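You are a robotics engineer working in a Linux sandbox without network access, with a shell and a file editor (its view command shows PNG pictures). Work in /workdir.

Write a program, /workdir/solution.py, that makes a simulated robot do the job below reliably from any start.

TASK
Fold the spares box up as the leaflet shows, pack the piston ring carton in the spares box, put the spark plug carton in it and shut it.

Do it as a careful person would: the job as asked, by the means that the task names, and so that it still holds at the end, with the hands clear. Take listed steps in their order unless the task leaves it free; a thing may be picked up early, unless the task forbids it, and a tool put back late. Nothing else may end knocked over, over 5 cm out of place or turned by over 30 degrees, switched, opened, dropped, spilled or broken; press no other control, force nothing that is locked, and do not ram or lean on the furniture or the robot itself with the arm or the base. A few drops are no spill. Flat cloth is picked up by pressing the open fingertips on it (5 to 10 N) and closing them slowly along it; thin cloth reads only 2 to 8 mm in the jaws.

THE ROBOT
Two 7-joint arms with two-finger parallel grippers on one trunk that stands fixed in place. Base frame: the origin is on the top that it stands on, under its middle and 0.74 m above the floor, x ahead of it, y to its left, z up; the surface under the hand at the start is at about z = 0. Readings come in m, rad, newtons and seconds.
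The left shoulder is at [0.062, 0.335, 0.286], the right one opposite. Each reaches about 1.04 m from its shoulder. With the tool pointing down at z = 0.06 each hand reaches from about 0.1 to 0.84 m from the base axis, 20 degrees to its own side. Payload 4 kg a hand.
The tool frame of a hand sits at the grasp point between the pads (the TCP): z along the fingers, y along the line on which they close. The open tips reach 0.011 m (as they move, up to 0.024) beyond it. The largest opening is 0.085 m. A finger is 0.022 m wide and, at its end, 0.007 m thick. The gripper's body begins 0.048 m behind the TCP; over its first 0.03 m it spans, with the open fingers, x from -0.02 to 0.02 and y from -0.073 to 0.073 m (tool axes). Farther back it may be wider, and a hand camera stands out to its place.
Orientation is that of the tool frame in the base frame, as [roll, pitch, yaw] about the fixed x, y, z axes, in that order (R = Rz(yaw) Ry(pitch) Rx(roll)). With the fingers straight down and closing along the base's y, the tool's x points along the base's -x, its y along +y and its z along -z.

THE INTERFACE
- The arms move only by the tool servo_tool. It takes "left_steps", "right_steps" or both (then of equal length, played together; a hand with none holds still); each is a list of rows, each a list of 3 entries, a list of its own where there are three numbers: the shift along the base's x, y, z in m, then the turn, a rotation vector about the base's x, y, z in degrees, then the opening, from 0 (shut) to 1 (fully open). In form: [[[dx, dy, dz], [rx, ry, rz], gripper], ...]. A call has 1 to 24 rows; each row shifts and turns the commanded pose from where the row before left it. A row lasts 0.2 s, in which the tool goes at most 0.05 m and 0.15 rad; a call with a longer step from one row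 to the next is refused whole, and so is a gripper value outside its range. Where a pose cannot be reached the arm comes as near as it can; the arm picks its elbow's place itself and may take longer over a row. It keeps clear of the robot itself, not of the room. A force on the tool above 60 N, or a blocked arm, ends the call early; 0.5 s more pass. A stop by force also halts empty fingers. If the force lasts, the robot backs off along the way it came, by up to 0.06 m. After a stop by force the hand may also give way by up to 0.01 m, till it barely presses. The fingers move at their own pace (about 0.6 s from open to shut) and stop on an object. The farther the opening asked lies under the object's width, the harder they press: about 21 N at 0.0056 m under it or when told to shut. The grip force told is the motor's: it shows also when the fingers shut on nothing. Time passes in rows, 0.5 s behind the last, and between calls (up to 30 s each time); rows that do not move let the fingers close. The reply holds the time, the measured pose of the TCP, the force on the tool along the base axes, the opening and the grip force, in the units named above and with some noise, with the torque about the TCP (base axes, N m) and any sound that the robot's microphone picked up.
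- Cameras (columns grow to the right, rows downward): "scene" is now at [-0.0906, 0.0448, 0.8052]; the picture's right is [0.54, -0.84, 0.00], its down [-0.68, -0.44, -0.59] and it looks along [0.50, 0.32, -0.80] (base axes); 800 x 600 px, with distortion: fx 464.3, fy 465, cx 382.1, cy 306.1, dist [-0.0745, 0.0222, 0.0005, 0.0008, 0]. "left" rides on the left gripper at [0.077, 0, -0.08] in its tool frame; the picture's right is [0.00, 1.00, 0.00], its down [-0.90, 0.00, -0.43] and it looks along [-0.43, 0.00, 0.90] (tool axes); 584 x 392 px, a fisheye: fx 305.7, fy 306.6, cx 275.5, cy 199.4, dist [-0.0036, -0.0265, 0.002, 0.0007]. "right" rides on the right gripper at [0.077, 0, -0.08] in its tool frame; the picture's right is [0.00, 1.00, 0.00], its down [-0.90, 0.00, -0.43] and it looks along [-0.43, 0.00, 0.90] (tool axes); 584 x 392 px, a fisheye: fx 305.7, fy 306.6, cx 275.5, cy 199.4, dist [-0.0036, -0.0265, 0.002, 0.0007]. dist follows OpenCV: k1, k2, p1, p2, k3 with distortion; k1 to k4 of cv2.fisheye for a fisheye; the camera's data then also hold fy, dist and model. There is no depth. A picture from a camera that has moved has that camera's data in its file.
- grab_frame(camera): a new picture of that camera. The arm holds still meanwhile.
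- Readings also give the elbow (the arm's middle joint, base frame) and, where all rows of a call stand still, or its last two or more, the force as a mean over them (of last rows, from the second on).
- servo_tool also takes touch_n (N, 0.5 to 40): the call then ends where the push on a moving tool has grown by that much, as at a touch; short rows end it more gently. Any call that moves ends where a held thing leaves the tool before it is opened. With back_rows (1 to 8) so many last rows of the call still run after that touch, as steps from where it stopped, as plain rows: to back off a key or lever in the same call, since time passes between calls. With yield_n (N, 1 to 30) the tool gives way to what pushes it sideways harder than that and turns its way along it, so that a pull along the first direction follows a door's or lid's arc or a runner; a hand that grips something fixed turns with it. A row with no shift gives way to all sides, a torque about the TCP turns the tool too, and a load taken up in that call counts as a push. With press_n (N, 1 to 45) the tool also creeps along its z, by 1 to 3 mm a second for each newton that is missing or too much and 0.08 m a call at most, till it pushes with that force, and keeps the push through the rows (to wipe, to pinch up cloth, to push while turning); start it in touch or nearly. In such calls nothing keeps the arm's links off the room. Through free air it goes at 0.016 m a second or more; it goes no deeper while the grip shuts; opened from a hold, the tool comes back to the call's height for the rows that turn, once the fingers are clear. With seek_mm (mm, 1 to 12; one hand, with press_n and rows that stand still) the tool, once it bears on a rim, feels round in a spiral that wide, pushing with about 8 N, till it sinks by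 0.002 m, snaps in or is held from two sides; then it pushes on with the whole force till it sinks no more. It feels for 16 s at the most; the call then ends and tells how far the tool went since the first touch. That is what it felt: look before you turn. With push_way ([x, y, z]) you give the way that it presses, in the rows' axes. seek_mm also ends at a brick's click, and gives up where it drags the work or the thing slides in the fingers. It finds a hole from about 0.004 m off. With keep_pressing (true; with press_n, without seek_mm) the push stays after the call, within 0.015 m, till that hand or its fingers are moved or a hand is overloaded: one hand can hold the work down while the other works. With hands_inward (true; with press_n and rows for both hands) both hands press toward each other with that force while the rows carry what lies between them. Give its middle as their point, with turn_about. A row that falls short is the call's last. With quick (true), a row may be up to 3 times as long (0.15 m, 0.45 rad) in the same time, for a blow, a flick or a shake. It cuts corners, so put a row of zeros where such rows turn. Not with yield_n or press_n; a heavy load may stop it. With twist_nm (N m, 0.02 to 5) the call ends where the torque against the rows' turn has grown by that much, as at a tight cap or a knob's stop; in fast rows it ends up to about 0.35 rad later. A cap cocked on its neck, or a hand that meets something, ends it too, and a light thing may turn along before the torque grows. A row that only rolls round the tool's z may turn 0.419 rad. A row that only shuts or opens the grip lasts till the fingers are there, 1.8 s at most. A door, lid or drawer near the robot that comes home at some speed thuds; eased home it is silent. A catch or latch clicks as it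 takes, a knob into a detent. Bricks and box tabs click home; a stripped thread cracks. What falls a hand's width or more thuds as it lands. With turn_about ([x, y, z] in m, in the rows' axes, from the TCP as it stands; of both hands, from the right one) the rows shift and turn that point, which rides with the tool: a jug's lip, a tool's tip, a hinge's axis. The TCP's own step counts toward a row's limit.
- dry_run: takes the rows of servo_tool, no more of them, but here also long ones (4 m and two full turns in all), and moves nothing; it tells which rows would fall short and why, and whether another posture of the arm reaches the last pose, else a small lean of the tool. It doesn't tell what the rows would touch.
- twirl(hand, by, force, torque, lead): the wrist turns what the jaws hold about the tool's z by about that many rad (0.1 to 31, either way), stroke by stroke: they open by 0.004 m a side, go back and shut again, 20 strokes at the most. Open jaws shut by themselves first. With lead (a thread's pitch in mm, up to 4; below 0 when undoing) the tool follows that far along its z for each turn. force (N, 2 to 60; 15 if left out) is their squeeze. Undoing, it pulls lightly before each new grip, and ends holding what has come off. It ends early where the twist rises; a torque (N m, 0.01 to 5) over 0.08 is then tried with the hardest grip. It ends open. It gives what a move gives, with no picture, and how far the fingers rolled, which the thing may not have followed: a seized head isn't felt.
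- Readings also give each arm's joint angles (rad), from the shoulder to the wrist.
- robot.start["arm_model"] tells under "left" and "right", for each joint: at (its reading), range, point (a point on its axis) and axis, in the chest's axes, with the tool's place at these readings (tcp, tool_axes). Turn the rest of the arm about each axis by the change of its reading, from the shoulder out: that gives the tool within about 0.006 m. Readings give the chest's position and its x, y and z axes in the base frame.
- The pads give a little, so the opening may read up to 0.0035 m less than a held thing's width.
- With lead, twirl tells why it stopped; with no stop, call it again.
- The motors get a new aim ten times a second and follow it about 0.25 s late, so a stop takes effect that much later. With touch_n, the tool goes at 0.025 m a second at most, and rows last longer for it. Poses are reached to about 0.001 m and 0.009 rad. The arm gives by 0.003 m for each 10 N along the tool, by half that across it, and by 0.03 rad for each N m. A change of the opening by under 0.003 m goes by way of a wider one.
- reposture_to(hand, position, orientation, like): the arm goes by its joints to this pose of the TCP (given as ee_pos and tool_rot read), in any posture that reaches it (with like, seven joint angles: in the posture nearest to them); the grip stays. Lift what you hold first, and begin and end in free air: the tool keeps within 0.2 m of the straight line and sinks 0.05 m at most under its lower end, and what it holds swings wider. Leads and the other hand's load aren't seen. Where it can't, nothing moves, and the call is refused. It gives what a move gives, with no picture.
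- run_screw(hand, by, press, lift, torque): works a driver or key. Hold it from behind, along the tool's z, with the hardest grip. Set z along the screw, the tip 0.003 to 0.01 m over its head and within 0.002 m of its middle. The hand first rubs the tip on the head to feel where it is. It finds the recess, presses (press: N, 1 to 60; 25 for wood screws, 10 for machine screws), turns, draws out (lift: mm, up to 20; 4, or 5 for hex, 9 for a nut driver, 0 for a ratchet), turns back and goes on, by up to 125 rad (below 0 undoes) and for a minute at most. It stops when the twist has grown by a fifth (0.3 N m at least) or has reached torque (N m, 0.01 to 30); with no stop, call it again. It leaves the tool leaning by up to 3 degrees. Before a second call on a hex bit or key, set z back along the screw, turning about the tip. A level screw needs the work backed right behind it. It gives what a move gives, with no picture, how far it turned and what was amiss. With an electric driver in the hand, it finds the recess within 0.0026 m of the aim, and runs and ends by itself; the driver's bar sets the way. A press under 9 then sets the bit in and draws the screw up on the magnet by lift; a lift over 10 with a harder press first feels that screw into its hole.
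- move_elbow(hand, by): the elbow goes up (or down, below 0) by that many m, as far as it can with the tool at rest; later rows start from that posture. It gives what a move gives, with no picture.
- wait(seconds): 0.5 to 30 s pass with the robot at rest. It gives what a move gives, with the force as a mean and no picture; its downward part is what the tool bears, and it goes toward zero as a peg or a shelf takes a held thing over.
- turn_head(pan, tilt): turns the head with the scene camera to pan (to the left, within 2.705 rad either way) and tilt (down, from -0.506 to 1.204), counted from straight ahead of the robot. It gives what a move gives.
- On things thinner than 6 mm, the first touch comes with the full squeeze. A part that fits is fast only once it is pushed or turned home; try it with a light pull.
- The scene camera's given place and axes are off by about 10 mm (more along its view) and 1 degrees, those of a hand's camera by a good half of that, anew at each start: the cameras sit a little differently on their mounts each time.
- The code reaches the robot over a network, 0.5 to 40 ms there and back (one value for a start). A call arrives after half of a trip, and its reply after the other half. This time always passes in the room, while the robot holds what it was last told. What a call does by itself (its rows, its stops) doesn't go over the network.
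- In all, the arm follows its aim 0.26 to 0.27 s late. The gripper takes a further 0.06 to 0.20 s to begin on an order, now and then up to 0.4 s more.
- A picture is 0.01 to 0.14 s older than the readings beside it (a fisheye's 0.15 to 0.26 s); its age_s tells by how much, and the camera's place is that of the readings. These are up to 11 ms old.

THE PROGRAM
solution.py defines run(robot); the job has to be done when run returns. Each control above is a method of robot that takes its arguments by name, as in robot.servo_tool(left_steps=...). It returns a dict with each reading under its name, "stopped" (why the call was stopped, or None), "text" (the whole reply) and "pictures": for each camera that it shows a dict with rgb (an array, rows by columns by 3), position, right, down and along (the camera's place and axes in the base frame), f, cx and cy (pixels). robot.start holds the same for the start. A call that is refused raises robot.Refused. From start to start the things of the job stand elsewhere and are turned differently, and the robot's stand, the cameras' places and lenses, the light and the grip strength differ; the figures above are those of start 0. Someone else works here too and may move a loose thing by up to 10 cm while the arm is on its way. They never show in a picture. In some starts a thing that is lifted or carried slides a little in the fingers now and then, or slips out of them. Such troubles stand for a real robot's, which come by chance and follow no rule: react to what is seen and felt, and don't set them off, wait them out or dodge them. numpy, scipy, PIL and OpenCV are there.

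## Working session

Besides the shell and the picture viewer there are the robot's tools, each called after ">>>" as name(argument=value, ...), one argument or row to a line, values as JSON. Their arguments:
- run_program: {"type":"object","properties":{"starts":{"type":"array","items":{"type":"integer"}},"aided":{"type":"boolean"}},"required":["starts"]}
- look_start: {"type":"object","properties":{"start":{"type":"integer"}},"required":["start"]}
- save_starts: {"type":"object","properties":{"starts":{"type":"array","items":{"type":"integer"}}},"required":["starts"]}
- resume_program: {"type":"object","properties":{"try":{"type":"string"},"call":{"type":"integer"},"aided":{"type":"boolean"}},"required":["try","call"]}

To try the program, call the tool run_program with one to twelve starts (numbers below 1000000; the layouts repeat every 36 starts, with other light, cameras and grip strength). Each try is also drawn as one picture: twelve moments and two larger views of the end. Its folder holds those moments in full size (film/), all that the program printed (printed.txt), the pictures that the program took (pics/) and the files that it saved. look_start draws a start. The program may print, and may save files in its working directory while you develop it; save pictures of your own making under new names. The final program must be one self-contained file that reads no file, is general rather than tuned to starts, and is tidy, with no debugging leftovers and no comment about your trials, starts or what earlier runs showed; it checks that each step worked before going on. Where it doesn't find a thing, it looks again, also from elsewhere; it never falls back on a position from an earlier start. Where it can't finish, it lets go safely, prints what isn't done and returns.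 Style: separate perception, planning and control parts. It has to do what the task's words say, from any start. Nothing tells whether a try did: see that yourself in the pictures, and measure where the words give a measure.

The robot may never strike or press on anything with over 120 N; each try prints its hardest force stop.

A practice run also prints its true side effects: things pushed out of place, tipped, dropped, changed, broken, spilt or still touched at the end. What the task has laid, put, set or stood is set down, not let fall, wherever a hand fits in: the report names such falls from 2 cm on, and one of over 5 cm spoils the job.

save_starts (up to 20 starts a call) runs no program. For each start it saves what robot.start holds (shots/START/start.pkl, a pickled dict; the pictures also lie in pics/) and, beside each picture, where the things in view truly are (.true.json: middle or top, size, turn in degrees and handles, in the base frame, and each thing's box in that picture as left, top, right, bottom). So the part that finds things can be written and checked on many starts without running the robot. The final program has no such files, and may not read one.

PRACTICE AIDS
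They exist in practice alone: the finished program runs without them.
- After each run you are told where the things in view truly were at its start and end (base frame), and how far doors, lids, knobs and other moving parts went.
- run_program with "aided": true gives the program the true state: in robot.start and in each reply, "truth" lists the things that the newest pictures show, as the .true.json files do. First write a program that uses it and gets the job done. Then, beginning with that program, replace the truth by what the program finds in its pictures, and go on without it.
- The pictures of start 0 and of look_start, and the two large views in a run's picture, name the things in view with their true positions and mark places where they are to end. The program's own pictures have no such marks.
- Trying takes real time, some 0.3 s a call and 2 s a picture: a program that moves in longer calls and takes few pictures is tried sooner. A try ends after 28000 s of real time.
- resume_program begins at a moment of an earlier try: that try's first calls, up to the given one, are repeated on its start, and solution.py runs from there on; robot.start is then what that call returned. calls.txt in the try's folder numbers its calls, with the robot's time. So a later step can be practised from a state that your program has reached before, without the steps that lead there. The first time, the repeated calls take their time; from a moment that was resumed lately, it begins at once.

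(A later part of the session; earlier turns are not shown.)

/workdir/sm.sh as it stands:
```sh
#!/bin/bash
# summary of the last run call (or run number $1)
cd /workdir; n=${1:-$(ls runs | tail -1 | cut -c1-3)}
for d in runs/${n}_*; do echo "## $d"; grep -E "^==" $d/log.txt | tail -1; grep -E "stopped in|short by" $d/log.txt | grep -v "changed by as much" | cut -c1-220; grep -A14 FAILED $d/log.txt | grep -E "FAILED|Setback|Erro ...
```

>>> run_program(
  starts=[3,9,13,22,30,31,1,21],
  aided=true,
)

```text
start 3: the program ran to its end; ended at 642 s after 301 calls; force stops 0; side effects: none; picture: runs/045_start3/film.png
truly, at the start (base frame, m): spares box middle [0.261, 0.509, 0.002], turned 44.0 degrees; piston ring carton middle [0.518, 0.384, 0.009], turned 108.0 degrees; spares box inside top [0.26, 0.511, 0.003], turned 44.0 degrees; spark plug carton middle [0.619, 0.249, 0.011], turned -9.0 degrees; box leaflet middle [0.232, 0.059, 0.133], turned 137.0 degrees; sweet wrapper middle [0.514, 0.076, 0.0], its own corners [[0.527, 0.094, 0.0], [0.492, 0.075, 0.0], [0.5, 0.059, 0.0], [0.535, 0.078, 0.0]], 100% lying open; pebble middle [0.52, 0.099, 0.002], turned -175.0 degrees; spares box right front ear middle [0.41, 0.516, 0.002], turned to -0.0 degrees (shut 90.0, open 0.0); spares box right side middle [0.343, 0.587, 0.002], turned to -0.0 degrees (shut 90.0, open 0.0); spares box right back ear middle [0.276, 0.657, 0.002], turned to 0.0 degrees (shut 90.0, open 0.0); spares box front wall middle [0.328, 0.439, 0.002], turned to -0.0 degrees (shut 90.0, open 0.0); spares box wall top middle [0.348, 0.418, 0.002], turned to -0.0 degrees (shut 90.0, open 0.0); spares box inner wall middle [0.368, 0.397, 0.002], turned to -0.0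 degrees (shut 90.0, open 0.0); spares box back wall middle [0.194, 0.58, 0.002], turned to -0.0 degrees (shut 90.0, open 0.0); spares box right lid wing middle [0.202, 0.719, 0.002], turned to 0.0 degrees (shut 90.0, open 0.0); spares box left front ear middle [0.247, 0.362, 0.002], turned to -0.0 degrees (shut 90.0, open 0.0)
truly, at the end (base frame, m): spares box lid middle [0.517, 0.222, 0.054], turned to 91.6 degrees (shut 90.0, open 0.0); spares box wall top middle [0.571, 0.169, 0.053], turned to 81.0 degrees (shut 90.0, open 0.0); spares box lid flap middle [0.565, 0.175, 0.034], turned to 88.0 degrees (shut 90.0, open 0.0); spares box left lid wing middle [0.462, 0.161, 0.034], turned to 91.1 degrees (shut 90.0, open 0.0); spares box right lid wing middle [0.577, 0.279, 0.034], turned to 88.7 degrees (shut 90.0, open 0.0); spares box inner wall middle [0.568, 0.172, 0.028], turned to 98.1 degrees (shut 90.0, open 0.0); spares box back wall middle [0.47, 0.268, 0.027], turned to 87.4 degrees (shut 90.0, open 0.0); spares box front wall middle [0.573, 0.167, 0.027], turned to 89.5 degrees (shut 90.0, open 0.0); spares box right side middle [0.583, 0.279, 0.027], turned to 89.2 degrees (shut 90.0, open 0.0); spares box left back ear middle [0.432, 0.223, 0.027], turned to 89.5 degrees (shut 90.0, open 0.0); spares box left side middle [0.461, 0.155, 0.027], turned to 89.2 degrees (shut 90.0, open 0.0); sweet wrapper middle [0.514, 0.076, 0.0], its own corners [[0.527, 0.094, 0.0], [0.492, 0.075, 0.0], [0.5, 0.059, 0.0], [0.535, 0.078, 0.0]], 100% lying open; pebble middle [0.52, 0.099, 0.002], turned -174.0 degrees; fallen leaf middle [0.785, 0.106, 0.002], turned 18.0 degrees; fallen leaf middle [0.768, 0.214, 0.002], turned 100.0 degrees; clean cotton waste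 middle [0.846, -0.155, 0.016]
truly, parts that move: spares box right front ear turns from 90 (shut) to 0 (open) degrees: -0 at the start, -23 to 167.3 on the way, 89.6 at the end; spares box right side turns from 90 (shut) to 0 (open) degrees: -0 at the start, -0 to 144.5 on the way, 89.2 at the end; spares box right back ear turns from 90 (shut) to 0 (open) degrees: 0 at the start, -23 to 167.3 on the way, 89.5 at the end; spares box front wall turns from 90 (shut) to 0 (open) degrees: -0 at the start, -0 to 90 on the way, 89.5 at the end; spares box wall top turns from 90 (shut) to 0 (open) degrees: -0 at the start, -0 to 97.7 on the way, 81 at the end; spares box inner wall turns from 90 (shut) to 0 (open) degrees: -0 at the start, -0.9 to 108.7 on the way, 98.1 at the end; spares box back wall turns from 90 (shut) to 0 (open) degrees: -0 at the start, -0.4 to 90.5 on the way, 87.4 at the end; spares box right lid wing turns from 90 (shut) to 0 (open) degrees: 0 at the start, 0 to 149.7 on the way, 88.7 at the end

start 9: the program ran to its end; ended at 480 s after 238 calls; force stops 0; side effects: spares box is still touched; spares box inner is still touched; picture: runs/045_start9/film.png
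truly, at the start (base frame, m): spares box middle [0.368, 0.335, 0.002], turned 69.0 degrees; piston ring carton middle [0.627, 0.042, 0.009], turned 23.0 degrees; spares box inside top [0.367, 0.336, 0.003], turned 69.0 degrees; spark plug carton middle [0.512, 0.129, 0.011], turned 132.0 degrees; bottle cap middle [0.587, -0.615, 0.194], turned 135.0 degrees; solvent bottle middle [0.587, -0.615, 0.099], turned 135.0 degrees; spares box right side middle [0.408, 0.44, 0.002], turned to 0.0 degrees (shut 90.0, open 0.0); spares box right back ear middle [0.318, 0.475, 0.002], turned to 0.0 degrees (shut 90.0, open 0.0); spares box right front ear middle [0.499, 0.405, 0.002], turned to -0.0 degrees (shut 90.0, open 0.0); spares box back wall middle [0.277, 0.37, 0.002], turned to -0.0 degrees (shut 90.0, open 0.0); wash pan middle [0.75, -0.453, 0.051], turned 135.0 degrees; spares box front wall middle [0.459, 0.301, 0.002], turned to -0.0 degrees (shut 90.0, open 0.0); spares box right lid wing middle [0.224, 0.498, 0.002], turned to 0.0 degrees (shut 90.0, open 0.0); spares box wall top middle [0.486, 0.291, 0.002], turned to -0.0 degrees (shut 90.0, open 0.0); spares box lid middle [0.191, 0.403, 0.002], turned to 0.0 degrees (shut 90.0, open 0.0); spares box inner wall middle [0.513, 0.28, 0.002], turned to -0.0 degrees (shut 90.0, open 0.0)
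truly, at the end (base frame, m): spares box middle [0.52, 0.214, 0.002], turned 46.0 degrees; piston ring carton middle [0.627, 0.042, 0.009], turned 23.0 degrees; spares box inside top [0.519, 0.215, 0.003], turned 46.0 degrees; spark plug carton middle [0.675, 0.123, 0.011], turned 134.0 degrees; spares box inner wall middle [0.566, 0.169, 0.028], turned to 97.6 degrees (shut 90.0, open 0.0); spares box front wall middle [0.572, 0.164, 0.027], turned to 89.5 degrees (shut 90.0, open 0.0); spares box wall top middle [0.569, 0.166, 0.053], turned to 81.5 degrees (shut 90.0, open 0.0); spares box right lid wing middle [0.452, 0.42, 0.002], turned to 2.5 degrees (shut 90.0, open 0.0); spares box right front ear middle [0.609, 0.208, 0.027], turned to 89.6 degrees (shut 90.0, open 0.0); spares box left side middle [0.46, 0.151, 0.027], turned to 89.1 degrees (shut 90.0, open 0.0); spares box lid middle [0.384, 0.345, 0.002], turned to 0.0 degrees (shut 90.0, open 0.0); spares box lid flap middle [0.328, 0.399, 0.019], turned to 57.2 degrees (shut 90.0, open 0.0); spares box right side middle [0.58, 0.276, 0.027], turned to 89.6 degrees (shut 90.0, open 0.0); spares box left back ear middle [0.43, 0.22, 0.027], turned to 88.8 degrees (shut 90.0, open 0.0); spares box right back ear middle [0.511, 0.304, 0.027], turned to 88.4 degrees (shut 90.0, open 0.0); spares box back wall middle [0.45, 0.282, 0.002], turned to 0.0 degrees (shut 90.0, open 0.0)
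truly, parts that move: spares box right side turns from 90 (shut) to 0 (open) degrees: 0 at the start, 0 to 146.6 on the way, 89.6 at the end; spares box right back ear turns from 90 (shut) to 0 (open) degrees: 0 at the start, -27.9 to 168.2 on the way, 88.4 at the end; spares box right front ear turns from 90 (shut) to 0 (open) degrees: -0 at the start, -27.9 to 168.2 on the way, 89.6 at the end; spares box back wall turns from 90 (shut) to 0 (open) degrees: -0 at the start, -0.1 to 0.3 on the way, 0 at the end; spares box front wall turns from 90 (shut) to 0 (open) degrees: -0 at the start, -0 to 89.9 on the way, 89.5 at the end; spares box right lid wing turns from 90 (shut) to 0 (open) degrees: 0 at the start, 0 to 2.5 on the way, 2.5 at the end; spares box wall top turns from 90 (shut) to 0 (open) degrees: -0 at the start, -0 to 96.9 on the way, 81.5 at the end; spares box lid turns from 90 (shut) to 0 (open) degrees: 0 at the start, -0.3 to 0.1 on the way, 0 at the end

start 13: the program ran to its end; ended at 624 s after 294 calls; force stops 0; side effects: none; picture: runs/045_start13/film.png
truly, at the start (base frame, m): spares box middle [0.346, 0.274, 0.002], turned 49.0 degrees; piston ring carton middle [0.608, 0.089, 0.009], turned -91.0 degrees; spares box inside top [0.344, 0.275, 0.003], turned 49.0 degrees; spark plug carton middle [0.697, 0.143, 0.011], turned 152.0 degrees; bottle cap middle [0.587, -0.615, 0.194], turned 135.0 degrees; solvent bottle middle [0.587, -0.615, 0.099], turned 135.0 degrees; spares box right side middle [0.42, 0.358, 0.002], turned to -0.0 degrees (shut 90.0, open 0.0); spares box right back ear middle [0.347, 0.422, 0.002], turned to 0.0 degrees (shut 90.0, open 0.0); wash pan middle [0.75, -0.453, 0.051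], turned 135.0 degrees; spares box right front ear middle [0.493, 0.293, 0.002], turned to -0.0 degrees (shut 90.0, open 0.0); spares box right lid wing middle [0.269, 0.477, 0.002], turned to 0.0 degrees (shut 90.0, open 0.0); spares box back wall middle [0.273, 0.338, 0.002], turned to -0.0 degrees (shut 90.0, open 0.0); spares box front wall middle [0.419, 0.21, 0.002], turned to -0.0 degrees (shut 90.0, open 0.0); spares box wall top middle [0.44, 0.19, 0.002], turned to -0.0 degrees (shut 90.0, open 0.0); spares box lid middle [0.204, 0.399, 0.002], turned to 0.0 degrees (shut 90.0, open 0.0); spares box inner wall middle [0.461, 0.172, 0.002], turned to -0.0 degrees (shut 90.0, open 0.0)
truly, at the end (base frame, m): spares box middle [0.523, 0.216, 0.002], turned 46.0 degrees; spares box lid middle [0.518, 0.221, 0.053], turned to 92.1 degrees (shut 90.0, open 0.0); spares box wall top middle [0.572, 0.168, 0.053], turned to 81.3 degrees (shut 90.0, open 0.0); spares box lid flap middle [0.566, 0.173, 0.033], turned to 87.6 degrees (shut 90.0, open 0.0); pebble middle [0.52, -0.042, 0.002], turned -175.0 degrees; spares box inner wall middle [0.569, 0.17, 0.028], turned to 97.8 degrees (shut 90.0, open 0.0); spares box left lid wing middle [0.463, 0.16, 0.034], turned to 90.2 degrees (shut 90.0, open 0.0); spares box right lid wing middle [0.578, 0.277, 0.034], turned to 89.5 degrees (shut 90.0, open 0.0); spares box back wall middle [0.471, 0.266, 0.027], turned to 87.5 degrees (shut 90.0, open 0.0); spares box front wall middle [0.574, 0.165, 0.027], turned to 89.5 degrees (shut 90.0, open 0.0); sweet wrapper middle [0.514, -0.065, 0.0], its own corners [[0.527, -0.048, 0.0], [0.492, -0.067, 0.0], [0.5, -0.082, 0.0], [0.535, -0.064, 0.0]], 100% lying open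; spares box left side middle [0.462, 0.153, 0.027], turned to 89.4 degrees (shut 90.0, open 0.0); spares box right side middle [0.584, 0.278, 0.027], turned to 89.4 degrees (shut 90.0, open 0.0); spares box right front ear middle [0.612, 0.209, 0.027], turned to 89.6 degrees (shut 90.0, open 0.0); fallen leaf middle [0.785, -0.036, 0.002], turned 18.0 degrees; fallen leaf middle [0.768, 0.073, 0.002], turned 100.0 degrees
truly, parts that move: spares box right side turns from 90 (shut) to 0 (open) degrees: -0 at the start, -0 to 145 on the way, 89.4 at the end; spares box right back ear turns from 90 (shut) to 0 (open) degrees: 0 at the start, -24.5 to 170.1 on the way, 89.4 at the end; spares box right front ear turns from 90 (shut) to 0 (open) degrees: -0 at the start, -24.6 to 170 on the way, 89.6 at the end; spares box right lid wing turns from 90 (shut) to 0 (open) degrees: 0 at the start, 0 to 152.6 on the way, 89.5 at the end; spares box back wall turns from 90 (shut) to 0 (open) degrees: -0 at the start, -0.2 to 90.5 on the way, 87.5 at the end; spares box front wall turns from 90 (shut) to 0 (open) degrees: -0 at the start, -0 to 90 on the way, 89.5 at the end; spares box wall top turns from 90 (shut) to 0 (open) degrees: -0 at the start, -0 to 97.1 on the way, 81.3 at the end; spares box lid turns from 90 (shut) to 0 (open) degrees: 0 at the start, -1.3 to 92.1 on the way, 92.1 at the end

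start 22: the program ran to its end; ended at 338 s after 165 calls; force stops 0; side effects: none; picture: runs/045_start22/film.png
truly, at the start (base frame, m): spares box middle [0.327, 0.364, 0.002], turned 31.0 degrees; piston ring carton middle [0.451, 0.102, 0.009], turned 69.0 degrees; spares box inside top [0.326, 0.365, 0.003], turned 31.0 degrees; spark plug carton middle [0.545, 0.046, 0.011], turned 9.0 degrees; bottle cap middle [0.587, -0.615, 0.194], turned 135.0 degrees; solvent bottle middle [0.587, -0.615, 0.099], turned 135.0 degrees; spares box right back ear middle [0.373, 0.504, 0.002], turned to 0.0 degrees (shut 90.0, open 0.0); spares box right lid wing middle [0.315, 0.581, 0.002], turned to 0.0 degrees (shut 90.0, open 0.0); spares box right side middle [0.423, 0.421, 0.002], turned to -0.0 degrees (shut 90.0, open 0.0); wash pan middle [0.75, -0.453, 0.051], turned 135.0 degrees; spares box back wall middle [0.277, 0.447, 0.002], turned to -0.0 degrees (shut 90.0, open 0.0); spares box lid middle [0.23, 0.526, 0.002], turned to -0.0 degrees (shut 90.0, open 0.0); spares box right front ear middle [0.473, 0.338, 0.002], turned to -0.0 degrees (shut 90.0, open 0.0); spares box lid flap middle [0.185, 0.601, 0.002], turned to 0.0 degrees (shut 90.0, open 0.0); spares box front wall middle [0.377, 0.28, 0.002], turned to -0.0 degrees (shut 90.0, open 0.0); spares box left lid wing middle [0.141, 0.477, 0.002], turned to 0.0 degrees (shut 90.0, open 0.0)
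truly, at the end (base frame, m): spares box middle [0.47, 0.269, 0.002], turned 44.0 degrees; piston ring carton middle [0.647, 0.094, 0.009], turned -135.0 degrees; spares box inside top [0.469, 0.27, 0.003], turned 44.0 degrees; spark plug carton middle [0.545, 0.046, 0.011], turned 9.0 degrees; spares box left front ear middle [0.475, 0.178, 0.03], turned to 89.1 degrees (shut 90.0, open 0.0); spares box front wall middle [0.537, 0.2, 0.009], turned to 17.3 degrees (shut 90.0, open 0.0); spares box inner wall middle [0.552, 0.185, 0.049], turned to 0.5 degrees (shut 90.0, open 0.0); spares box wall top middle [0.554, 0.183, 0.02], turned to 77.8 degrees (shut 90.0, open 0.0); spares box left side middle [0.406, 0.207, 0.027], turned to 84.6 degrees (shut 90.0, open 0.0); spares box right front ear middle [0.561, 0.261, 0.029], turned to 88.8 degrees (shut 90.0, open 0.0); spares box right side middle [0.534, 0.331, 0.027], turned to 85.3 degrees (shut 90.0, open 0.0); spares box left back ear middle [0.379, 0.276, 0.03], turned to 89.5 degrees (shut 90.0, open 0.0); spares box right back ear middle [0.465, 0.36, 0.029], turned to 88.9 degrees (shut 90.0, open 0.0); spares box back wall middle [0.402, 0.339, 0.002], turned to -0.1 degrees (shut 90.0, open 0.0); spares box right lid wing middle [0.409, 0.478, 0.002], turned to 0.0 degrees (shut 90.0, open 0.0); spares box lid middle [0.338, 0.405, 0.002], turned to 0.1 degrees (shut 90.0, open 0.0)
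truly, parts that move: spares box right back ear turns from 90 (shut) to 0 (open) degrees: 0 at the start, -23.4 to 166.5 on the way, 88.9 at the end; spares box right lid wing turns from 90 (shut) to 0 (open) degrees: 0 at the start, 0 to 0 on the way, 0 at the end; spares box right side turns from 90 (shut) to 0 (open) degrees: -0 at the start, -0 to 144.6 on the way, 85.3 at the end; spares box back wall turns from 90 (shut) to 0 (open) degrees: -0 at the start, -0.4 to 0.2 on the way, -0.1 at the end; spares box lid turns from 90 (shut) to 0 (open) degrees: -0 at the start, -0.1 to 0.2 on the way, 0.1 at the end; spares box right front ear turns from 90 (shut) to 0 (open) degrees: -0 at the start, -23.4 to 166 on the way, 88.8 at the end; spares box lid flap turns from 90 (shut) to 0 (open) degrees: 0 at the start, 0 to 0 on the way, 0 at the end; spares box front wall turns from 90 (shut) to 0 (open) degrees: -0 at the start, -0.1 to 90.6 on the way, 17.3 at the end

start 30: the program ran to its end; ended at 602 s after 286 calls; force stops 0; side effects: spares box inner is still touched; spares box flap is still touched; picture: runs/045_start30/film.png
truly, at the start (base frame, m): spares box middle [0.385, 0.372, 0.002], turned 10.0 degrees; piston ring carton middle [0.621, 0.177, 0.009], turned 28.0 degrees; spares box inside top [0.385, 0.373, 0.003], turned 10.0 degrees; spark plug carton middle [0.635, 0.292, 0.011], turned 162.0 degrees; box leaflet middle [0.213, 0.085, 0.133], turned 127.0 degrees; spares box right back ear middle [0.479, 0.486, 0.002], turned to 0.0 degrees (shut 90.0, open 0.0); spares box right lid wing middle [0.452, 0.579, 0.002], turned to 0.0 degrees (shut 90.0, open 0.0); spares box back wall middle [0.368, 0.468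, 0.002], turned to -0.0 degrees (shut 90.0, open 0.0); spares box lid middle [0.353, 0.558, 0.002], turned to -0.0 degrees (shut 90.0, open 0.0); spares box right side middle [0.495, 0.391, 0.002], turned to -0.0 degrees (shut 90.0, open 0.0); sweet wrapper middle [0.514, 0.006, 0.0], its own corners [[0.527, 0.023, 0.0], [0.492, 0.004, 0.0], [0.5, -0.012, 0.0], [0.535, 0.007, 0.0]], 100% lying open; pebble middle [0.52, 0.029, 0.002], turned -175.0 degrees; spares box lid flap middle [0.338, 0.644, 0.002], turned to 0.0 degrees (shut 90.0, open 0.0); spares box inner wall middle [0.411, 0.219, 0.002], turned to 0.0 degrees (shut 90.0, open 0.0); spares box wall top middle [0.407, 0.247, 0.002], turned to -0.0 degrees (shut 90.0, open 0.0); spares box left lid wing middle [0.252, 0.544, 0.002], turned to 0.0 degrees (shut 90.0, open 0.0)
truly, at the end (base frame, m): spares box middle [0.539, 0.199, 0.002], turned 45.0 degrees; piston ring carton middle [0.556, 0.22, 0.012], turned -45.0 degrees; spares box inside top [0.538, 0.2, 0.003], turned 45.0 degrees; spark plug carton middle [0.509, 0.178, 0.014], turned 135.0 degrees; spares box wall top middle [0.587, 0.15, 0.053], turned to 81.3 degrees (shut 90.0, open 0.0); spares box lid flap middle [0.363, 0.377, 0.067], turned to 63.7 degrees (shut 90.0, open 0.0); spares box inner wall middle [0.584, 0.153, 0.028], turned to 97.8 degrees (shut 90.0, open 0.0); spares box front wall middle [0.589, 0.148, 0.027], turned to 89.5 degrees (shut 90.0, open 0.0); spares box right front ear middle [0.628, 0.191, 0.027], turned to 89.6 degrees (shut 90.0, open 0.0); spares box left side middle [0.477, 0.138, 0.027], turned to 89.2 degrees (shut 90.0, open 0.0); spares box lid middle [0.408, 0.331, 0.024], turned to 19.6 degrees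 (shut 90.0, open 0.0); spares box right side middle [0.601, 0.26, 0.027], turned to 89.2 degrees (shut 90.0, open 0.0); spares box right lid wing middle [0.47, 0.386, 0.043], turned to 88.6 degrees (shut 90.0, open 0.0); spares box left lid wing middle [0.353, 0.271, 0.043], turned to 91.7 degrees (shut 90.0, open 0.0); spares box left back ear middle [0.449, 0.207, 0.027], turned to 87.4 degrees (shut 90.0, open 0.0); pebble middle [0.52, 0.029, 0.002], turned -175.0 degrees
truly, parts that move: spares box right back ear turns from 90 (shut) to 0 (open) degrees: 0 at the start, -17.9 to 166.1 on the way, 88.1 at the end; spares box right lid wing turns from 90 (shut) to 0 (open) degrees: 0 at the start, 0 to 149.4 on the way, 88.6 at the end; spares box back wall turns from 90 (shut) to 0 (open) degrees: -0 at the start, -0.3 to 15.5 on the way, -0 at the end; spares box lid turns from 90 (shut) to 0 (open) degrees: -0 at the start, -2.6 to 67.9 on the way, 19.6 at the end; spares box right side turns from 90 (shut) to 0 (open) degrees: -0 at the start, -0 to 142.6 on the way, 89.2 at the end; spares box lid flap turns from 90 (shut) to 0 (open) degrees: 0 at the start, 0 to 105 on the way, 63.7 at the end; spares box inner wall turns from 90 (shut) to 0 (open) degrees: 0 at the start, -1.6 to 108.9 on the way, 97.8 at the end; spares box wall top turns from 90 (shut) to 0 (open) degrees: -0 at the start, -0 to 97 on the way, 81.3 at the end

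start 31: the program ran to its end; ended at 38 s after 20 calls; force stops 0; side effects: none; picture: runs/045_start31/film.png
truly, at the start (base frame, m): spares box middle [0.305, 0.321, 0.002], turned 49.0 degrees; piston ring carton middle [0.45, 0.12, 0.009], turned -32.0 degrees; spares box inside top [0.303, 0.322, 0.003], turned 49.0 degrees; spark plug carton middle [0.67, -0.003, 0.011], turned 75.0 degrees; bottle cap middle [0.587, -0.615, 0.194], turned 135.0 degrees; solvent bottle middle [0.587, -0.615, 0.099], turned 135.0 degrees; spares box right front ear middle [0.452, 0.342, 0.002], turned to -0.0 degrees (shut 90.0, open 0.0); spares box right side middle [0.378, 0.406, 0.002], turned to -0.0 degrees (shut 90.0, open 0.0); wash pan middle [0.75, -0.453, 0.051], turned 135.0 degrees; spares box right back ear middle [0.305, 0.469, 0.002], turned to 0.0 degrees (shut 90.0, open 0.0); spares box front wall middle [0.378, 0.257, 0.002], turned to -0.0 degrees (shut 90.0, open 0.0); spares box wall top middle [0.4, 0.238, 0.002], turned to -0.0 degrees (shut 90.0, open 0.0); spares box inner wall middle [0.421, 0.22, 0.002], turned to -0.0 degrees (shut 90.0, open 0.0); spares box back wall middle [0.231, 0.385, 0.002], turned to -0.0 degrees (shut 90.0, open 0.0); spares box right lid wing middle [0.226, 0.524, 0.002], turned to 0.0 degrees (shut 90.0, open 0.0); spares box left front ear middle [0.305, 0.173, 0.002], turned to -0.0 degrees (shut 90.0, open 0.0)
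truly, at the end (base frame, m): spares box middle [0.305, 0.321, 0.002], turned 49.0 degrees; piston ring carton middle [0.639, 0.105, 0.009], turned 39.0 degrees; spares box inside top [0.303, 0.322, 0.003], turned 49.0 degrees; spark plug carton middle [0.67, -0.003, 0.011], turned 75.0 degrees; fallen leaf middle [0.768, 0.073, 0.002], turned 100.0 degrees; fallen leaf middle [0.785, -0.036, 0.002], turned 18.0 degrees; pebble middle [0.52, -0.042, 0.002], turned -175.0 degrees; sweet wrapper middle [0.514, -0.065, 0.0], its own corners [[0.527, -0.048, 0.0], [0.492, -0.067, 0.0], [0.5, -0.082, 0.0], [0.535, -0.064, 0.0]], 100% lying open; spares box inner wall middle [0.421, 0.22, 0.002], turned to -0.0 degrees (shut 90.0, open 0.0); spares box wall top middle [0.4, 0.238, 0.002], turned to -0.0 degrees (shut 90.0, open 0.0); bottle cap middle [0.587, -0.615, 0.194], turned 135.0 degrees; spares box right front ear middle [0.452, 0.342, 0.002], turned to -0.0 degrees (shut 90.0, open 0.0); spares box front wall middle [0.378, 0.257, 0.002], turned to -0.0 degrees (shut 90.0, open 0.0); spares box left front ear middle [0.305, 0.173, 0.002], turned to -0.0 degrees (shut 90.0, open 0.0); solvent bottle middle [0.587, -0.615, 0.099], turned 135.0 degrees; wash pan middle [0.75, -0.453, 0.051], turned 135.0 degrees
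truly, parts that move: spares box right front ear turns from 90 (shut) to 0 (open) degrees: -0 at the start, -0 to -0 on the way, -0 at the end; spares box right side turns from 90 (shut) to 0 (open) degrees: -0 at the start, -0 to -0 on the way, -0 at the end; spares box right back ear turns from 90 (shut) to 0 (open) degrees: 0 at the start, 0 to 0 on the way, 0 at the end; spares box front wall turns from 90 (shut) to 0 (open) degrees: -0 at the start, -0 to -0 on the way, -0 at the end; spares box wall top turns from 90 (shut) to 0 (open) degrees: -0 at the start, -0 to -0 on the way, -0 at the end; spares box inner wall turns from 90 (shut) to 0 (open) degrees: -0 at the start, -0 to -0 on the way, -0 at the end; spares box back wall turns from 90 (shut) to 0 (open) degrees: -0 at the start, -0 to -0 on the way, -0 at the end; spares box right lid wing turns from 90 (shut) to 0 (open) degrees: 0 at the start, 0 to 0 on the way, 0 at the end

start 1: the program ran to its end; ended at 631 s after 296 calls; force stops 0; side effects: none; picture: runs/045_start1/film.png
truly, at the start (base frame, m): spares box middle [0.357, 0.349, 0.002], turned 25.0 degrees; piston ring carton middle [0.646, 0.186, 0.009], turned -125.0 degrees; spares box inside top [0.356, 0.35, 0.003], turned 25.0 degrees; spark plug carton middle [0.504, 0.167, 0.011], turned -115.0 degrees; box leaflet middle [0.219, 0.036, 0.133], turned 139.0 degrees; spares box inner wall middle [0.421, 0.208, 0.002], turned to -0.0 degrees (shut 90.0, open 0.0); pebble middle [0.52, -0.042, 0.002], turned -175.0 degrees; spares box wall top middle [0.409, 0.234, 0.002], turned to -0.0 degrees (shut 90.0, open 0.0); spares box right lid wing middle [0.369, 0.566, 0.002], turned to 0.0 degrees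 (shut 90.0, open 0.0); sweet wrapper middle [0.514, -0.065, 0.0], its own corners [[0.527, -0.048, 0.0], [0.492, -0.067, 0.0], [0.5, -0.082, 0.0], [0.535, -0.064, 0.0]], 100% lying open; spares box front wall middle [0.397, 0.26, 0.002], turned to -0.0 degrees (shut 90.0, open 0.0); spares box left front ear middle [0.296, 0.214, 0.002], turned to -0.0 degrees (shut 90.0, open 0.0); spares box right back ear middle [0.419, 0.483, 0.002], turned to 0.0 degrees (shut 90.0, open 0.0); spares box lid middle [0.278, 0.521, 0.002], turned to -0.0 degrees (shut 90.0, open 0.0); spares box right front ear middle [0.499, 0.307, 0.002], turned to -0.0 degrees (shut 90.0, open 0.0); spares box lid flap middle [0.242, 0.601, 0.002], turned to 0.0 degrees (shut 90.0, open 0.0)
truly, at the end (base frame, m): spares box middle [0.523, 0.221, 0.002], turned 45.0 degrees; spares box lid middle [0.518, 0.226, 0.053], turned to 92.3 degrees (shut 90.0, open 0.0); spares box wall top middle [0.571, 0.172, 0.053], turned to 80.9 degrees (shut 90.0, open 0.0); spares box lid flap middle [0.565, 0.178, 0.032], turned to 87.4 degrees (shut 90.0, open 0.0); spares box inner wall middle [0.568, 0.175, 0.028], turned to 98.2 degrees (shut 90.0, open 0.0); pebble middle [0.52, -0.042, 0.002], turned -175.0 degrees; spares box left lid wing middle [0.462, 0.166, 0.033], turned to 91.4 degrees (shut 90.0, open 0.0); spares box right lid wing middle [0.578, 0.281, 0.033], turned to 89.1 degrees (shut 90.0, open 0.0); spares box back wall middle [0.472, 0.272, 0.027], turned to 87.5 degrees (shut 90.0, open 0.0); spares box front wall middle [0.573, 0.169, 0.027], turned to 89.5 degrees (shut 90.0, open 0.0); sweet wrapper middle [0.514, -0.065, 0.0], its own corners [[0.527, -0.048, 0.0], [0.492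, -0.067, 0.0], [0.5, -0.082, 0.0], [0.535, -0.064, 0.0]], 100% lying open; spares box right side middle [0.585, 0.282, 0.027], turned to 89.3 degrees (shut 90.0, open 0.0); spares box left side middle [0.461, 0.159, 0.027], turned to 89.3 degrees (shut 90.0, open 0.0); spares box right back ear middle [0.516, 0.31, 0.027], turned to 89.6 degrees (shut 90.0, open 0.0); spares box left back ear middle [0.433, 0.228, 0.027], turned to 89.6 degrees (shut 90.0, open 0.0); spares box right front ear middle [0.612, 0.212, 0.027], turned to 89.6 degrees (shut 90.0, open 0.0)
truly, parts that move: spares box inner wall turns from 90 (shut) to 0 (open) degrees: -0 at the start, -1 to 109.4 on the way, 98.2 at the end; spares box wall top turns from 90 (shut) to 0 (open) degrees: -0 at the start, -1 to 94.8 on the way, 80.9 at the end; spares box right lid wing turns from 90 (shut) to 0 (open) degrees: 0 at the start, 0 to 151.3 on the way, 89.1 at the end; spares box front wall turns from 90 (shut) to 0 (open) degrees: -0 at the start, -0 to 90.1 on the way, 89.5 at the end; spares box left front ear turns from 90 (shut) to 0 (open) degrees: -0 at the start, -25.1 to 167.1 on the way, 89.6 at the end; spares box right back ear turns from 90 (shut) to 0 (open) degrees: 0 at the start, -27.9 to 171.3 on the way, 89.6 at the end; spares box lid turns from 90 (shut) to 0 (open) degrees: -0 at the start, -4.5 to 92.3 on the way, 92.3 at the end; spares box right front ear turns from 90 (shut) to 0 (open) degrees: -0 at the start, -27.9 to 167.1 on the way, 89.6 at the end

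start 21: the program ran to its end; ended at 564 s after 270 calls; force stops 0; side effects: none; picture: runs/045_start21/film.png
truly, at the start (base frame, m): spares box middle [0.326, 0.321, 0.002], turned 21.0 degrees; piston ring carton middle [0.535, 0.078, 0.009], turned -27.0 degrees; spares box inside top [0.325, 0.323, 0.003], turned 21.0 degrees; spark plug carton middle [0.539, 0.204, 0.011], turned -156.0 degrees; bottle cap middle [0.587, -0.615, 0.194], turned 135.0 degrees; solvent bottle middle [0.587, -0.615, 0.099], turned 135.0 degrees; spares box right lid wing middle [0.351, 0.537, 0.002], turned to 0.0 degrees (shut 90.0, open 0.0); wash pan middle [0.75, -0.453, 0.051], turned 135.0 degrees; spares box right back ear middle [0.395, 0.452, 0.002], turned to 0.0 degrees (shut 90.0, open 0.0); spares box lid flap middle [0.226, 0.579, 0.002], turned to 0.0 degrees (shut 90.0, open 0.0); spares box lid middle [0.257, 0.498, 0.002], turned to 0.0 degrees (shut 90.0, open 0.0); spares box back wall middle [0.291, 0.412, 0.002], turned to -0.0 degrees (shut 90.0, open 0.0); spares box right side middle [0.431, 0.362, 0.002], turned to -0.0 degrees (shut 90.0, open 0.0); spares box left lid wing middle [0.162, 0.464, 0.002], turned to 0.0 degrees (shut 90.0, open 0.0); clean cotton waste middle [0.846, -0.296, 0.016]
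truly, at the end (base frame, m): spares box middle [0.524, 0.218, 0.002], turned 46.0 degrees; piston ring carton middle [0.54, 0.241, 0.012], turned -44.0 degrees; spares box inside top [0.523, 0.219, 0.003], turned 46.0 degrees; spark plug carton middle [0.704, 0.04, 0.011], turned -135.0 degrees; fallen leaf middle [0.768, 0.073, 0.002], turned 100.0 degrees; spares box wall top middle [0.573, 0.17, 0.053], turned to 81.1 degrees (shut 90.0, open 0.0); fallen leaf middle [0.785, -0.036, 0.002], turned 18.0 degrees; spares box front wall middle [0.575, 0.168, 0.027], turned to 89.5 degrees (shut 90.0, open 0.0); spares box inner wall middle [0.57, 0.173, 0.028], turned to 98.0 degrees (shut 90.0, open 0.0); bottle cap middle [0.587, -0.615, 0.194], turned 135.0 degrees; sweet wrapper middle [0.514, -0.065, 0.0], its own corners [[0.527, -0.048, 0.0], [0.492, -0.067, 0.0], [0.5, -0.082, 0.0], [0.535, -0.064, 0.0]], 100% lying open; spares box right side middle [0.584, 0.28, 0.027], turned to 89.2 degrees (shut 90.0, open 0.0); spares box left side middle [0.463, 0.156, 0.027], turned to 89.4 degrees (shut 90.0, open 0.0); spares box right back ear middle [0.515, 0.308, 0.027], turned to 88.1 degrees (shut 90.0, open 0.0); spares box left back ear middle [0.433, 0.224, 0.027], turned to 87.4 degrees (shut 90.0, open 0.0); solvent bottle middle [0.587, -0.615, 0.099], turned 135.0 degrees
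truly, parts that move: spares box right lid wing turns from 90 (shut) to 0 (open) degrees: 0 at the start, 0 to 150.3 on the way, 89.1 at the end; spares box right back ear turns from 90 (shut) to 0 (open) degrees: 0 at the start, -22.8 to 166 on the way, 88.1 at the end; spares box lid flap turns from 90 (shut) to 0 (open) degrees: 0 at the start, 0 to 108.3 on the way, 58.3 at the end; spares box lid turns from 90 (shut) to 0 (open) degrees: 0 at the start, -2 to 21.9 on the way, 8.7 at the end; spares box back wall turns from 90 (shut) to 0 (open) degrees: -0 at the start, -0.1 to 90.5 on the way, 44.4 at the end; spares box right side turns from 90 (shut) to 0 (open) degrees: -0 at the start, -0 to 144.4 on the way, 89.2 at the end; spares box left lid wing turns from 90 (shut) to 0 (open) degrees: 0 at the start, 0 to 155 on the way, 91.9 at the end; spares box right front ear turns from 90 (shut) to 0 (open) degrees: -0 at the start, -22.9 to 165.3 on the way, 89.6 at the end
```

```bash
cd /workdir && ./sm.sh; grep -H moved runs/045*/log.txt | grep -v "0.0[3-9].\]" | cut -c6-150 | head -20
```

```text
## runs/045_start1
== shut 683s fw=90 wt=81 iw=98 bw=88 lid=92 fl=87 fs=89 ffe=90 fbe=90 fwi=89 ns=89 nfe=90 nbe=90 nwi=91
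153 316s roll_front r(60,-16,13) w51 box(3,1,0d) fw=88 wt=91 iw=46 fs=90 ns=90 nbe=84 stopped in row 10 (right hand): the held thing left the tool; the commanded pose is now the measured one
## runs/045_start13
== shut 684s fw=90 wt=81 iw=98 bw=88 lid=92 fl=88 fs=89 ffe=90 fbe=89 fwi=90 ns=89 nfe=90 nbe=89 nwi=90
## runs/045_start21
== pack 580s fw=90 wt=81 iw=98 bw=44 lid=9 fl=58 fs=89 ffe=90 fbe=88 fwi=89 ns=89 nfe=90 nbe=87 nwi=92
158 321s roll_front r(61,-19,5.0) F(-5,2,-3) w26 wt=93 iw=68 stopped in row 3 (right hand): the held thing left the tool; the commanded pose is now the measured one
270 564s fly/fly l(244,0.6,199) w85 left hand out of reach, approached as far as the arm can: row 9 (row 9: joint 4 at its end (1 is at the shoulder); short by 0.008 m and 0.0 rad)
FAILED pack ~^^^^^^^^
    raise Setback(f"the {hand} hand was stopped or fell short")
core.Setback: the left hand was stopped or fell short
## runs/045_start22
== draw2 311s fw=17 wt=78 fs=85 ffe=89 fbe=89 ns=85 nfe=89 nbe=90
154 317s roll_front/shift r(76,-13,48) F(9,-1,19) w35 fw=55 wt=112 iw=-3 ffe=89 nfe=88 stopped in row 2 (right hand): the held thing left the tool; the commanded pose is now the measured one
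FAILED draw2 Traceback (most recent call last):
    raise Setback("the fingers shut beside the front wall")
core.Setback: the fingers shut beside the front wall
## runs/045_start3
== shut 660s fw=90 wt=81 iw=98 bw=87 lid=92 fl=88 fs=89 ffe=90 fbe=90 fwi=89 ns=89 nfe=90 nbe=90 nwi=91
109 227s fold_near_ears/fold_ear r(36,-81,16) w14 ns=88 nfe=165 stopped in row 7 (right hand): the held thing left the tool; the commanded pose is now the measured one
## runs/045_start30
== shut 651s fw=90 wt=81 iw=98 lid=20 fl=64 fs=89 ffe=90 fbe=88 fwi=89 ns=89 nfe=90 nbe=87 nwi=92
156 321s roll_front r(54,-16,45) F(-0,-0,3) w38 fw=90 wt=92 fs=91 ffe=99 ns=90 nfe=93 stopped in row 5 (right hand): the held thing left the tool; the commanded pose is now the measured one
FAILED shut Traceback (most recent call last):
    raise Setback("the finger did not find the front wall")
core.Setback: the finger did not find the front wall
## runs/045_start31
== park 32s 
FAILED park Traceback (most recent call last):
    raise Setback(f"the {carton.name} slipped out of the fingers")
core.Setback: the piston ring carton slipped out of the fingers
## runs/045_start9
== lid up 470s fw=90 wt=82 iw=98 fl=57 fs=90 ffe=90 fbe=88 fwi=2 ns=89 nfe=90 nbe=89 nwi=92
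FAILED lid up Traceback (most recent call last):
    raise Setback("the fingers shut beside the wing")
core.Setback: the fingers shut beside the wing
045_start30/log.txt:   moved piston ring carton [0.541 0.236 0.012] [0.554 0.222 0.012] -45.0 tilt 0
045_start30/log.txt:   moved spark plug carton [0.493 0.194 0.014] [0.507 0.18  0.014] 135.0 tilt 0
045_start31/log.txt:   moved piston ring carton [0.451 0.121 0.009] [0.639 0.105 0.009] 39.0 tilt 0
```

```bash
cd /workdir && grep -A14 "== draw2" runs/045_start9/log.txt | cut -c1-170;  grep -B3 FAILED runs/045_start9/log.txt | cut -c1-170; echo; grep -A28 "== far ears" runs/045_start22/log.txt | cut -c1-150; echo;  grep -A22 "== flap" runs/045_start30/log.txt | cut -c1-150
```

```text
== draw2 306s fw=90 wt=81 iw=98 fs=90 ffe=90 fbe=89 ns=89 nfe=90 nbe=89
170 343s fly/fly l(-199,143,61) 
171 347s fly/fly r(-200,-31,25) 
172 349s press/shift r(-201,-30,6.5) F(1,-0,5) 
173 350s press/shift r(-201,-30,6.3) F(4,-8,19) 
174 352s press/shift r(-201,-30,6.3) F(2,-6,21) 
175 353s press/shift r(-201,-30,6.3) F(2,-5,21) 
176 354s press/shift r(-201,-30,6.4) F(1,-2,21) 
177 355s press/shift r(-201,-30,6.3) F(1,-2,23) 
178 0s fold_far/confirm v178_left.pkl
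179 356s start_crease/meet_edge l(-200,143,6.7) 
180 357s start_crease/meet_edge l(-201,143,-1.1) 
181 359s meet_edge/shift l(-201,138,-0.7) F(0,8,0) 
182 360s meet_edge/shift l(-201,138,-0.6) F(-1,11,-0) 
183 363s fold_panel/start_crease l(-201,122,27) fwi=2 
236 0s swing_back_wall/confirm v236_left.pkl box(3,-1,0d)
237 479s raise_lid/swing_back_wall l(-195,82,16) w34 
238 480s raise_lid/swing_back_wall l(-196,82,18) 
FAILED lid up Traceback (most recent call last):

== far ears 240s fs=86 ffe=89 fbe=89 ns=86 nfe=89 nbe=90
126 266s fly/fly l(-40,-19,24) 
127 268s press/shift l(-40,-19,4.8) F(1,-2,13) 
128 269s press/shift l(-40,-19,4.6) F(-2,-2,24) 
129 272s fly/fly r(199,-18,52) 
130 0s roll_front/confirm v130_right.pkl
131 273s curl_front/meet_edge r(196,-18,5.8) 
132 275s curl_front/meet_edge r(197,-18,0.1) 
133 276s meet_edge/shift r(190,-18,-0.1) F(4,0,2) 
134 278s meet_edge/shift r(189,-18,-0.1) F(7,0,2) 
135 279s meet_edge/shift r(189,-18,0.0) F(9,-2,2) 
136 281s roll_front/curl_front r(169,-18,54) F(5,-0,2) fw=12 wt=26 iw=14 
137 283s roll_front/curl_front r(204,-18,12) fw=-0 wt=7 iw=-0 
138 284s curl_front/meet_edge r(196,-19,6.6) 
139 285s curl_front/meet_edge r(196,-19,0.1) 
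140 287s meet_edge/shift r(189,-17,0.0) F(3,-0,1) 
141 288s meet_edge/shift r(189,-17,0.0) F(6,1,1) 
142 289s meet_edge/shift r(189,-17,0.1) F(7,1,0) 
143 293s roll_front/curl_front r(117,-17,80) F(3,0,1) fw=44 wt=39 iw=12 
144 296s roll_front/curl_front r(204,-19,30) fw=18 wt=17 iw=1 
145 300s roll_front/fly r(204,-19,21) 
146 305s roll_front r(62,-16,61) F(1,3,4) w50 fw=91 wt=50 iw=11 ffe=92 nfe=92 
147 306s roll_front r(62,-17,61) F(0,2,5) w50 
148 309s roll_front r(60,-13,19) F(4,1,13) w42 wt=94 iw=9 fs=90 ns=90 
149 311s roll_front r(61,-13,18) F(1,3,10) w41 fw=89 wt=96 
150 312s roll_front r(63,-15,17) F(-3,4,8) w39 ffe=91 nfe=91 
151 314s roll_front r(63,-15,17) F(-4,2,9) w39 wt=98 iw=10 
152 315s roll_front r(64,-15,14) F(-3,2,10) w40 fw=88 iw=14 
153 316s roll_front r(64,-15,14) F(-4,2,8) w40 

== flap 540s fw=90 wt=81 iw=98 fl=56 fs=89 ffe=90 fbe=88 fwi=89 ns=90 nfe=90 nbe=83 nwi=92
240 493s fly/fly l(-214,82,63) w34 
241 496s fly/fly r(31,-17,24) 
242 498s press/shift r(30,-15,7.4) F(-0,-2,5) box(2,-0,0d) 
243 499s press/shift r(30,-15,7.1) F(-0,-5,13) box(2,-0,0d) 
244 500s press/shift r(30,-15,7.0) F(-0,-5,17) box(2,-0,0d) 
245 501s press/shift r(30,-15,7.0) F(-1,-2,17) box(2,-0,0d) 
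246 0s swing_back_wall/confirm v246_left.pkl box(2,-0,0d)
247 502s raise_lid/swing_back_wall l(-196,83,17) w34 
248 504s raise_lid/swing_back_wall l(-195,82,17) F(1,-2,-0) w3 fwi=90 
249 508s raise_lid/swing_back_wall l(-174,83,73) F(2,2,-2) w3 lid=-2 nbe=87 
250 510s swing_back_wall/set_opening l(-175,83,73) w26 fwi=89 
251 511s raise_lid/swing_back_wall l(-168,82,123) w26 bw=16 
252 513s fly/fly l(-279,0.2,12) fl=75 
253 518s raise_lid l(-37,0.9,161) F(-1,-0,2) box(6,1,0d) lid=68 fl=59 
254 526s raise_lid/wait r(32,-14,7.0) F(3,-1,17) box(6,1,0d) 
255 529s raise_lid l(-220,1.8,105) F(-2,1,2) box(6,1,0d) lid=43 fl=74 
256 530s raise_lid/shift l(-250,0.5,105) box(6,1,0d) bw=7 lid=35 fl=56 
257 533s fly/fly r(236,-126,150) box(5,1,0d) 
258 538s fly/fly l(0.2,1.2,223) box(5,1,0d) 
259 0s inspect/view v259_left.pkl box(5,1,0d)
== lid up 600s fw=90 wt=81 iw=98 bw=7 lid=35 fl=56 fs=89 ffe=90 fbe=88 fwi=89 ns=89 nfe=90 nbe=87 nwi=92
260 542s right_well_away/fly r(403,-416,321) 
```

```bash
cd /workdir && for s in 1 3 13 21 30 9; do echo "# $s"; grep -E "roll_front r|curl_front r" runs/045_start$s/log.txt | cut -d' ' -f4- | cut -c1-100 | head -9; done; grep -h "meet_edge l" -A1 runs/045_start{9,13,22}/log.txt | grep -v "^--" | grep -vE ",[56].[0-9]\)" | cut -d' ' -f3- | cut -c1-80; ls runs/045_start22/film
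```

```text
# 1
r(165,-17,56) 
r(203,-16,12) 
r(114,-17,81) F(3,-1,1) fw=30 wt=62 iw=13 
r(205,-16,30) fw=9 wt=28 iw=-0 
r(63,-18,58) F(0,-1,1) w48 fw=73 wt=88 iw=10 
r(63,-18,58) F(-0,-1,2) w48 
r(60,-16,13) w51 box(3,1,0d) fw=88 wt=91 iw=46 fs=90 ns=90 nbe=84 stopped in row 10 (right hand): th
r(61,-18,7.9) w29 box(3,0,0d) wt=95 iw=62 nbe=82 
r(65,-18,8.0) w22 box(3,0,0d) wt=85 iw=80 
# 3
r(168,-19,55) F(7,-1,2) fw=13 wt=24 iw=14 
r(204,-18,10) fw=0 wt=6 iw=-1 
r(115,-18,80) F(2,-1,1) fw=35 wt=55 iw=14 
r(204,-19,30) fw=13 wt=25 iw=1 
r(59,-18,57) F(-1,1,3) w48 fw=88 wt=74 iw=10 ffe=94 nfe=94 
r(59,-18,57) F(-0,1,3) w48 
r(54,-19,8.5) F(-1,2,3) w38 fw=90 wt=98 iw=48 fs=90 ffe=92 ns=90 nfe=92 
r(59,-18,7.6) F(-2,-0,0) w29 iw=61 ffe=90 nfe=90 
r(63,-18,8.2) F(-3,-1,1) w20 wt=80 iw=87 
# 13
r(168,-18,54) F(6,-0,3) fw=13 wt=25 iw=14 
r(204,-18,12) fw=0 wt=6 iw=-1 
r(116,-17,81) F(3,-0,2) fw=44 wt=41 iw=12 
r(205,-19,31) fw=18 wt=18 iw=1 
r(60,-18,58) F(-0,0,3) w49 fw=88 wt=73 iw=10 ffe=93 nfe=93 
r(60,-18,58) F(-0,0,3) w49 
r(55,-19,7.4) F(-3,3,0) w37 wt=97 iw=49 fs=90 ffe=90 ns=90 nfe=90 
r(60,-20,5.1) F(-3,2,-1) w27 iw=63 
r(63,-19,6.0) F(-3,1,-0) w20 wt=79 iw=89 
# 21
r(170,-16,54) F(7,-3,2) fw=13 wt=23 iw=14 
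r(203,-18,9.9) fw=-0 wt=5 iw=-1 
r(116,-18,81) F(3,-0,2) fw=35 wt=54 iw=13 
r(205,-17,30) fw=12 wt=24 iw=1 
r(62,-17,58) F(-0,2,3) w48 fw=84 wt=77 iw=10 nfe=90 
r(62,-17,58) F(0,2,3) w48 
r(55,-18,8.3) F(-3,1,2) w38 fw=88 wt=97 iw=48 fs=90 ns=90 
r(59,-19,5.5) F(-3,2,-0) w30 iw=59 
r(61,-19,5.0) F(-5,2,-3) w26 wt=93 iw=68 stopped in row 3 (right hand): the held thing left the tool
# 30
r(164,-17,55) wt=2 iw=-2 
r(204,-16,11) 
r(114,-15,79) F(3,0,1) fw=28 wt=65 iw=13 
r(204,-17,29) fw=8 wt=30 iw=1 
r(61,-18,57) F(-0,-1,4) w48 fw=77 wt=84 iw=12 ffe=94 
r(61,-18,57) F(0,-1,3) w48 
r(54,-16,45) F(-0,-0,3) w38 fw=90 wt=92 fs=91 ffe=99 ns=90 nfe=93 stopped in row 5 (right hand): the
r(57,-18,6.5) w37 box(2,0,0d) wt=97 iw=49 ffe=90 nfe=90 nbe=87 
r(60,-18,6.2) w28 iw=61 
# 9
r(169,-20,54) F(7,-2,2) fw=14 wt=23 iw=14 
r(204,-18,12) fw=0 wt=6 iw=-0 
r(115,-19,82) F(2,1,2) fw=38 wt=51 iw=12 
r(205,-19,30) fw=14 wt=23 iw=1 
r(62,-19,58) F(-1,-1,3) w49 fw=85 wt=76 iw=10 nfe=91 
r(62,-19,57) F(-1,-0,3) w49 
r(54,-19,7.0) F(-3,0,1) w38 fw=88 wt=97 iw=49 fs=90 ns=90 
r(58,-20,4.9) F(-3,1,-2) w29 iw=61 
r(63,-20,6.1) F(-4,1,0) w20 wt=79 iw=88 
start_crease/meet_edge l(-1.0,155,0.0) F(1,0,2) 
meet_edge/shift l(-1.2,149,0.2) F(-2,10,1) 
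start_crease/meet_edge l(-201,143,-1.1) 
meet_edge/shift l(-201,138,-0.7) F(0,8,0) 
start_crease/meet_edge l(-316,1.1,0.0) 
meet_edge/shift l(-309,0.6,0.0) F(-10,0,5) 
start_crease/meet_edge l(0.2,154,-0.1) 
meet_edge/shift l(-0.4,148,0.6) F(-2,8,0) 
start_crease/meet_edge l(-200,143,0.0) 
meet_edge/shift l(-199,136,1.6) F(0,6,-0) 
start_crease/meet_edge l(-316,0.8,0.0) 
meet_edge/shift l(-309,0.5,0.1) F(-9,1,3) 
start_crease/meet_edge l(-0.5,155,-0.1) F(0,0,2) 
meet_edge/shift l(0.1,148,0.5) F(0,8,0) 
00_0s.png
01_21s.png
02_54s.png
03_73s.png
04_91s.png
05_113s.png
06_144s.png
07_172s.png
08_203s.png
09_242s.png
10_300s.png
11_338s.png
```

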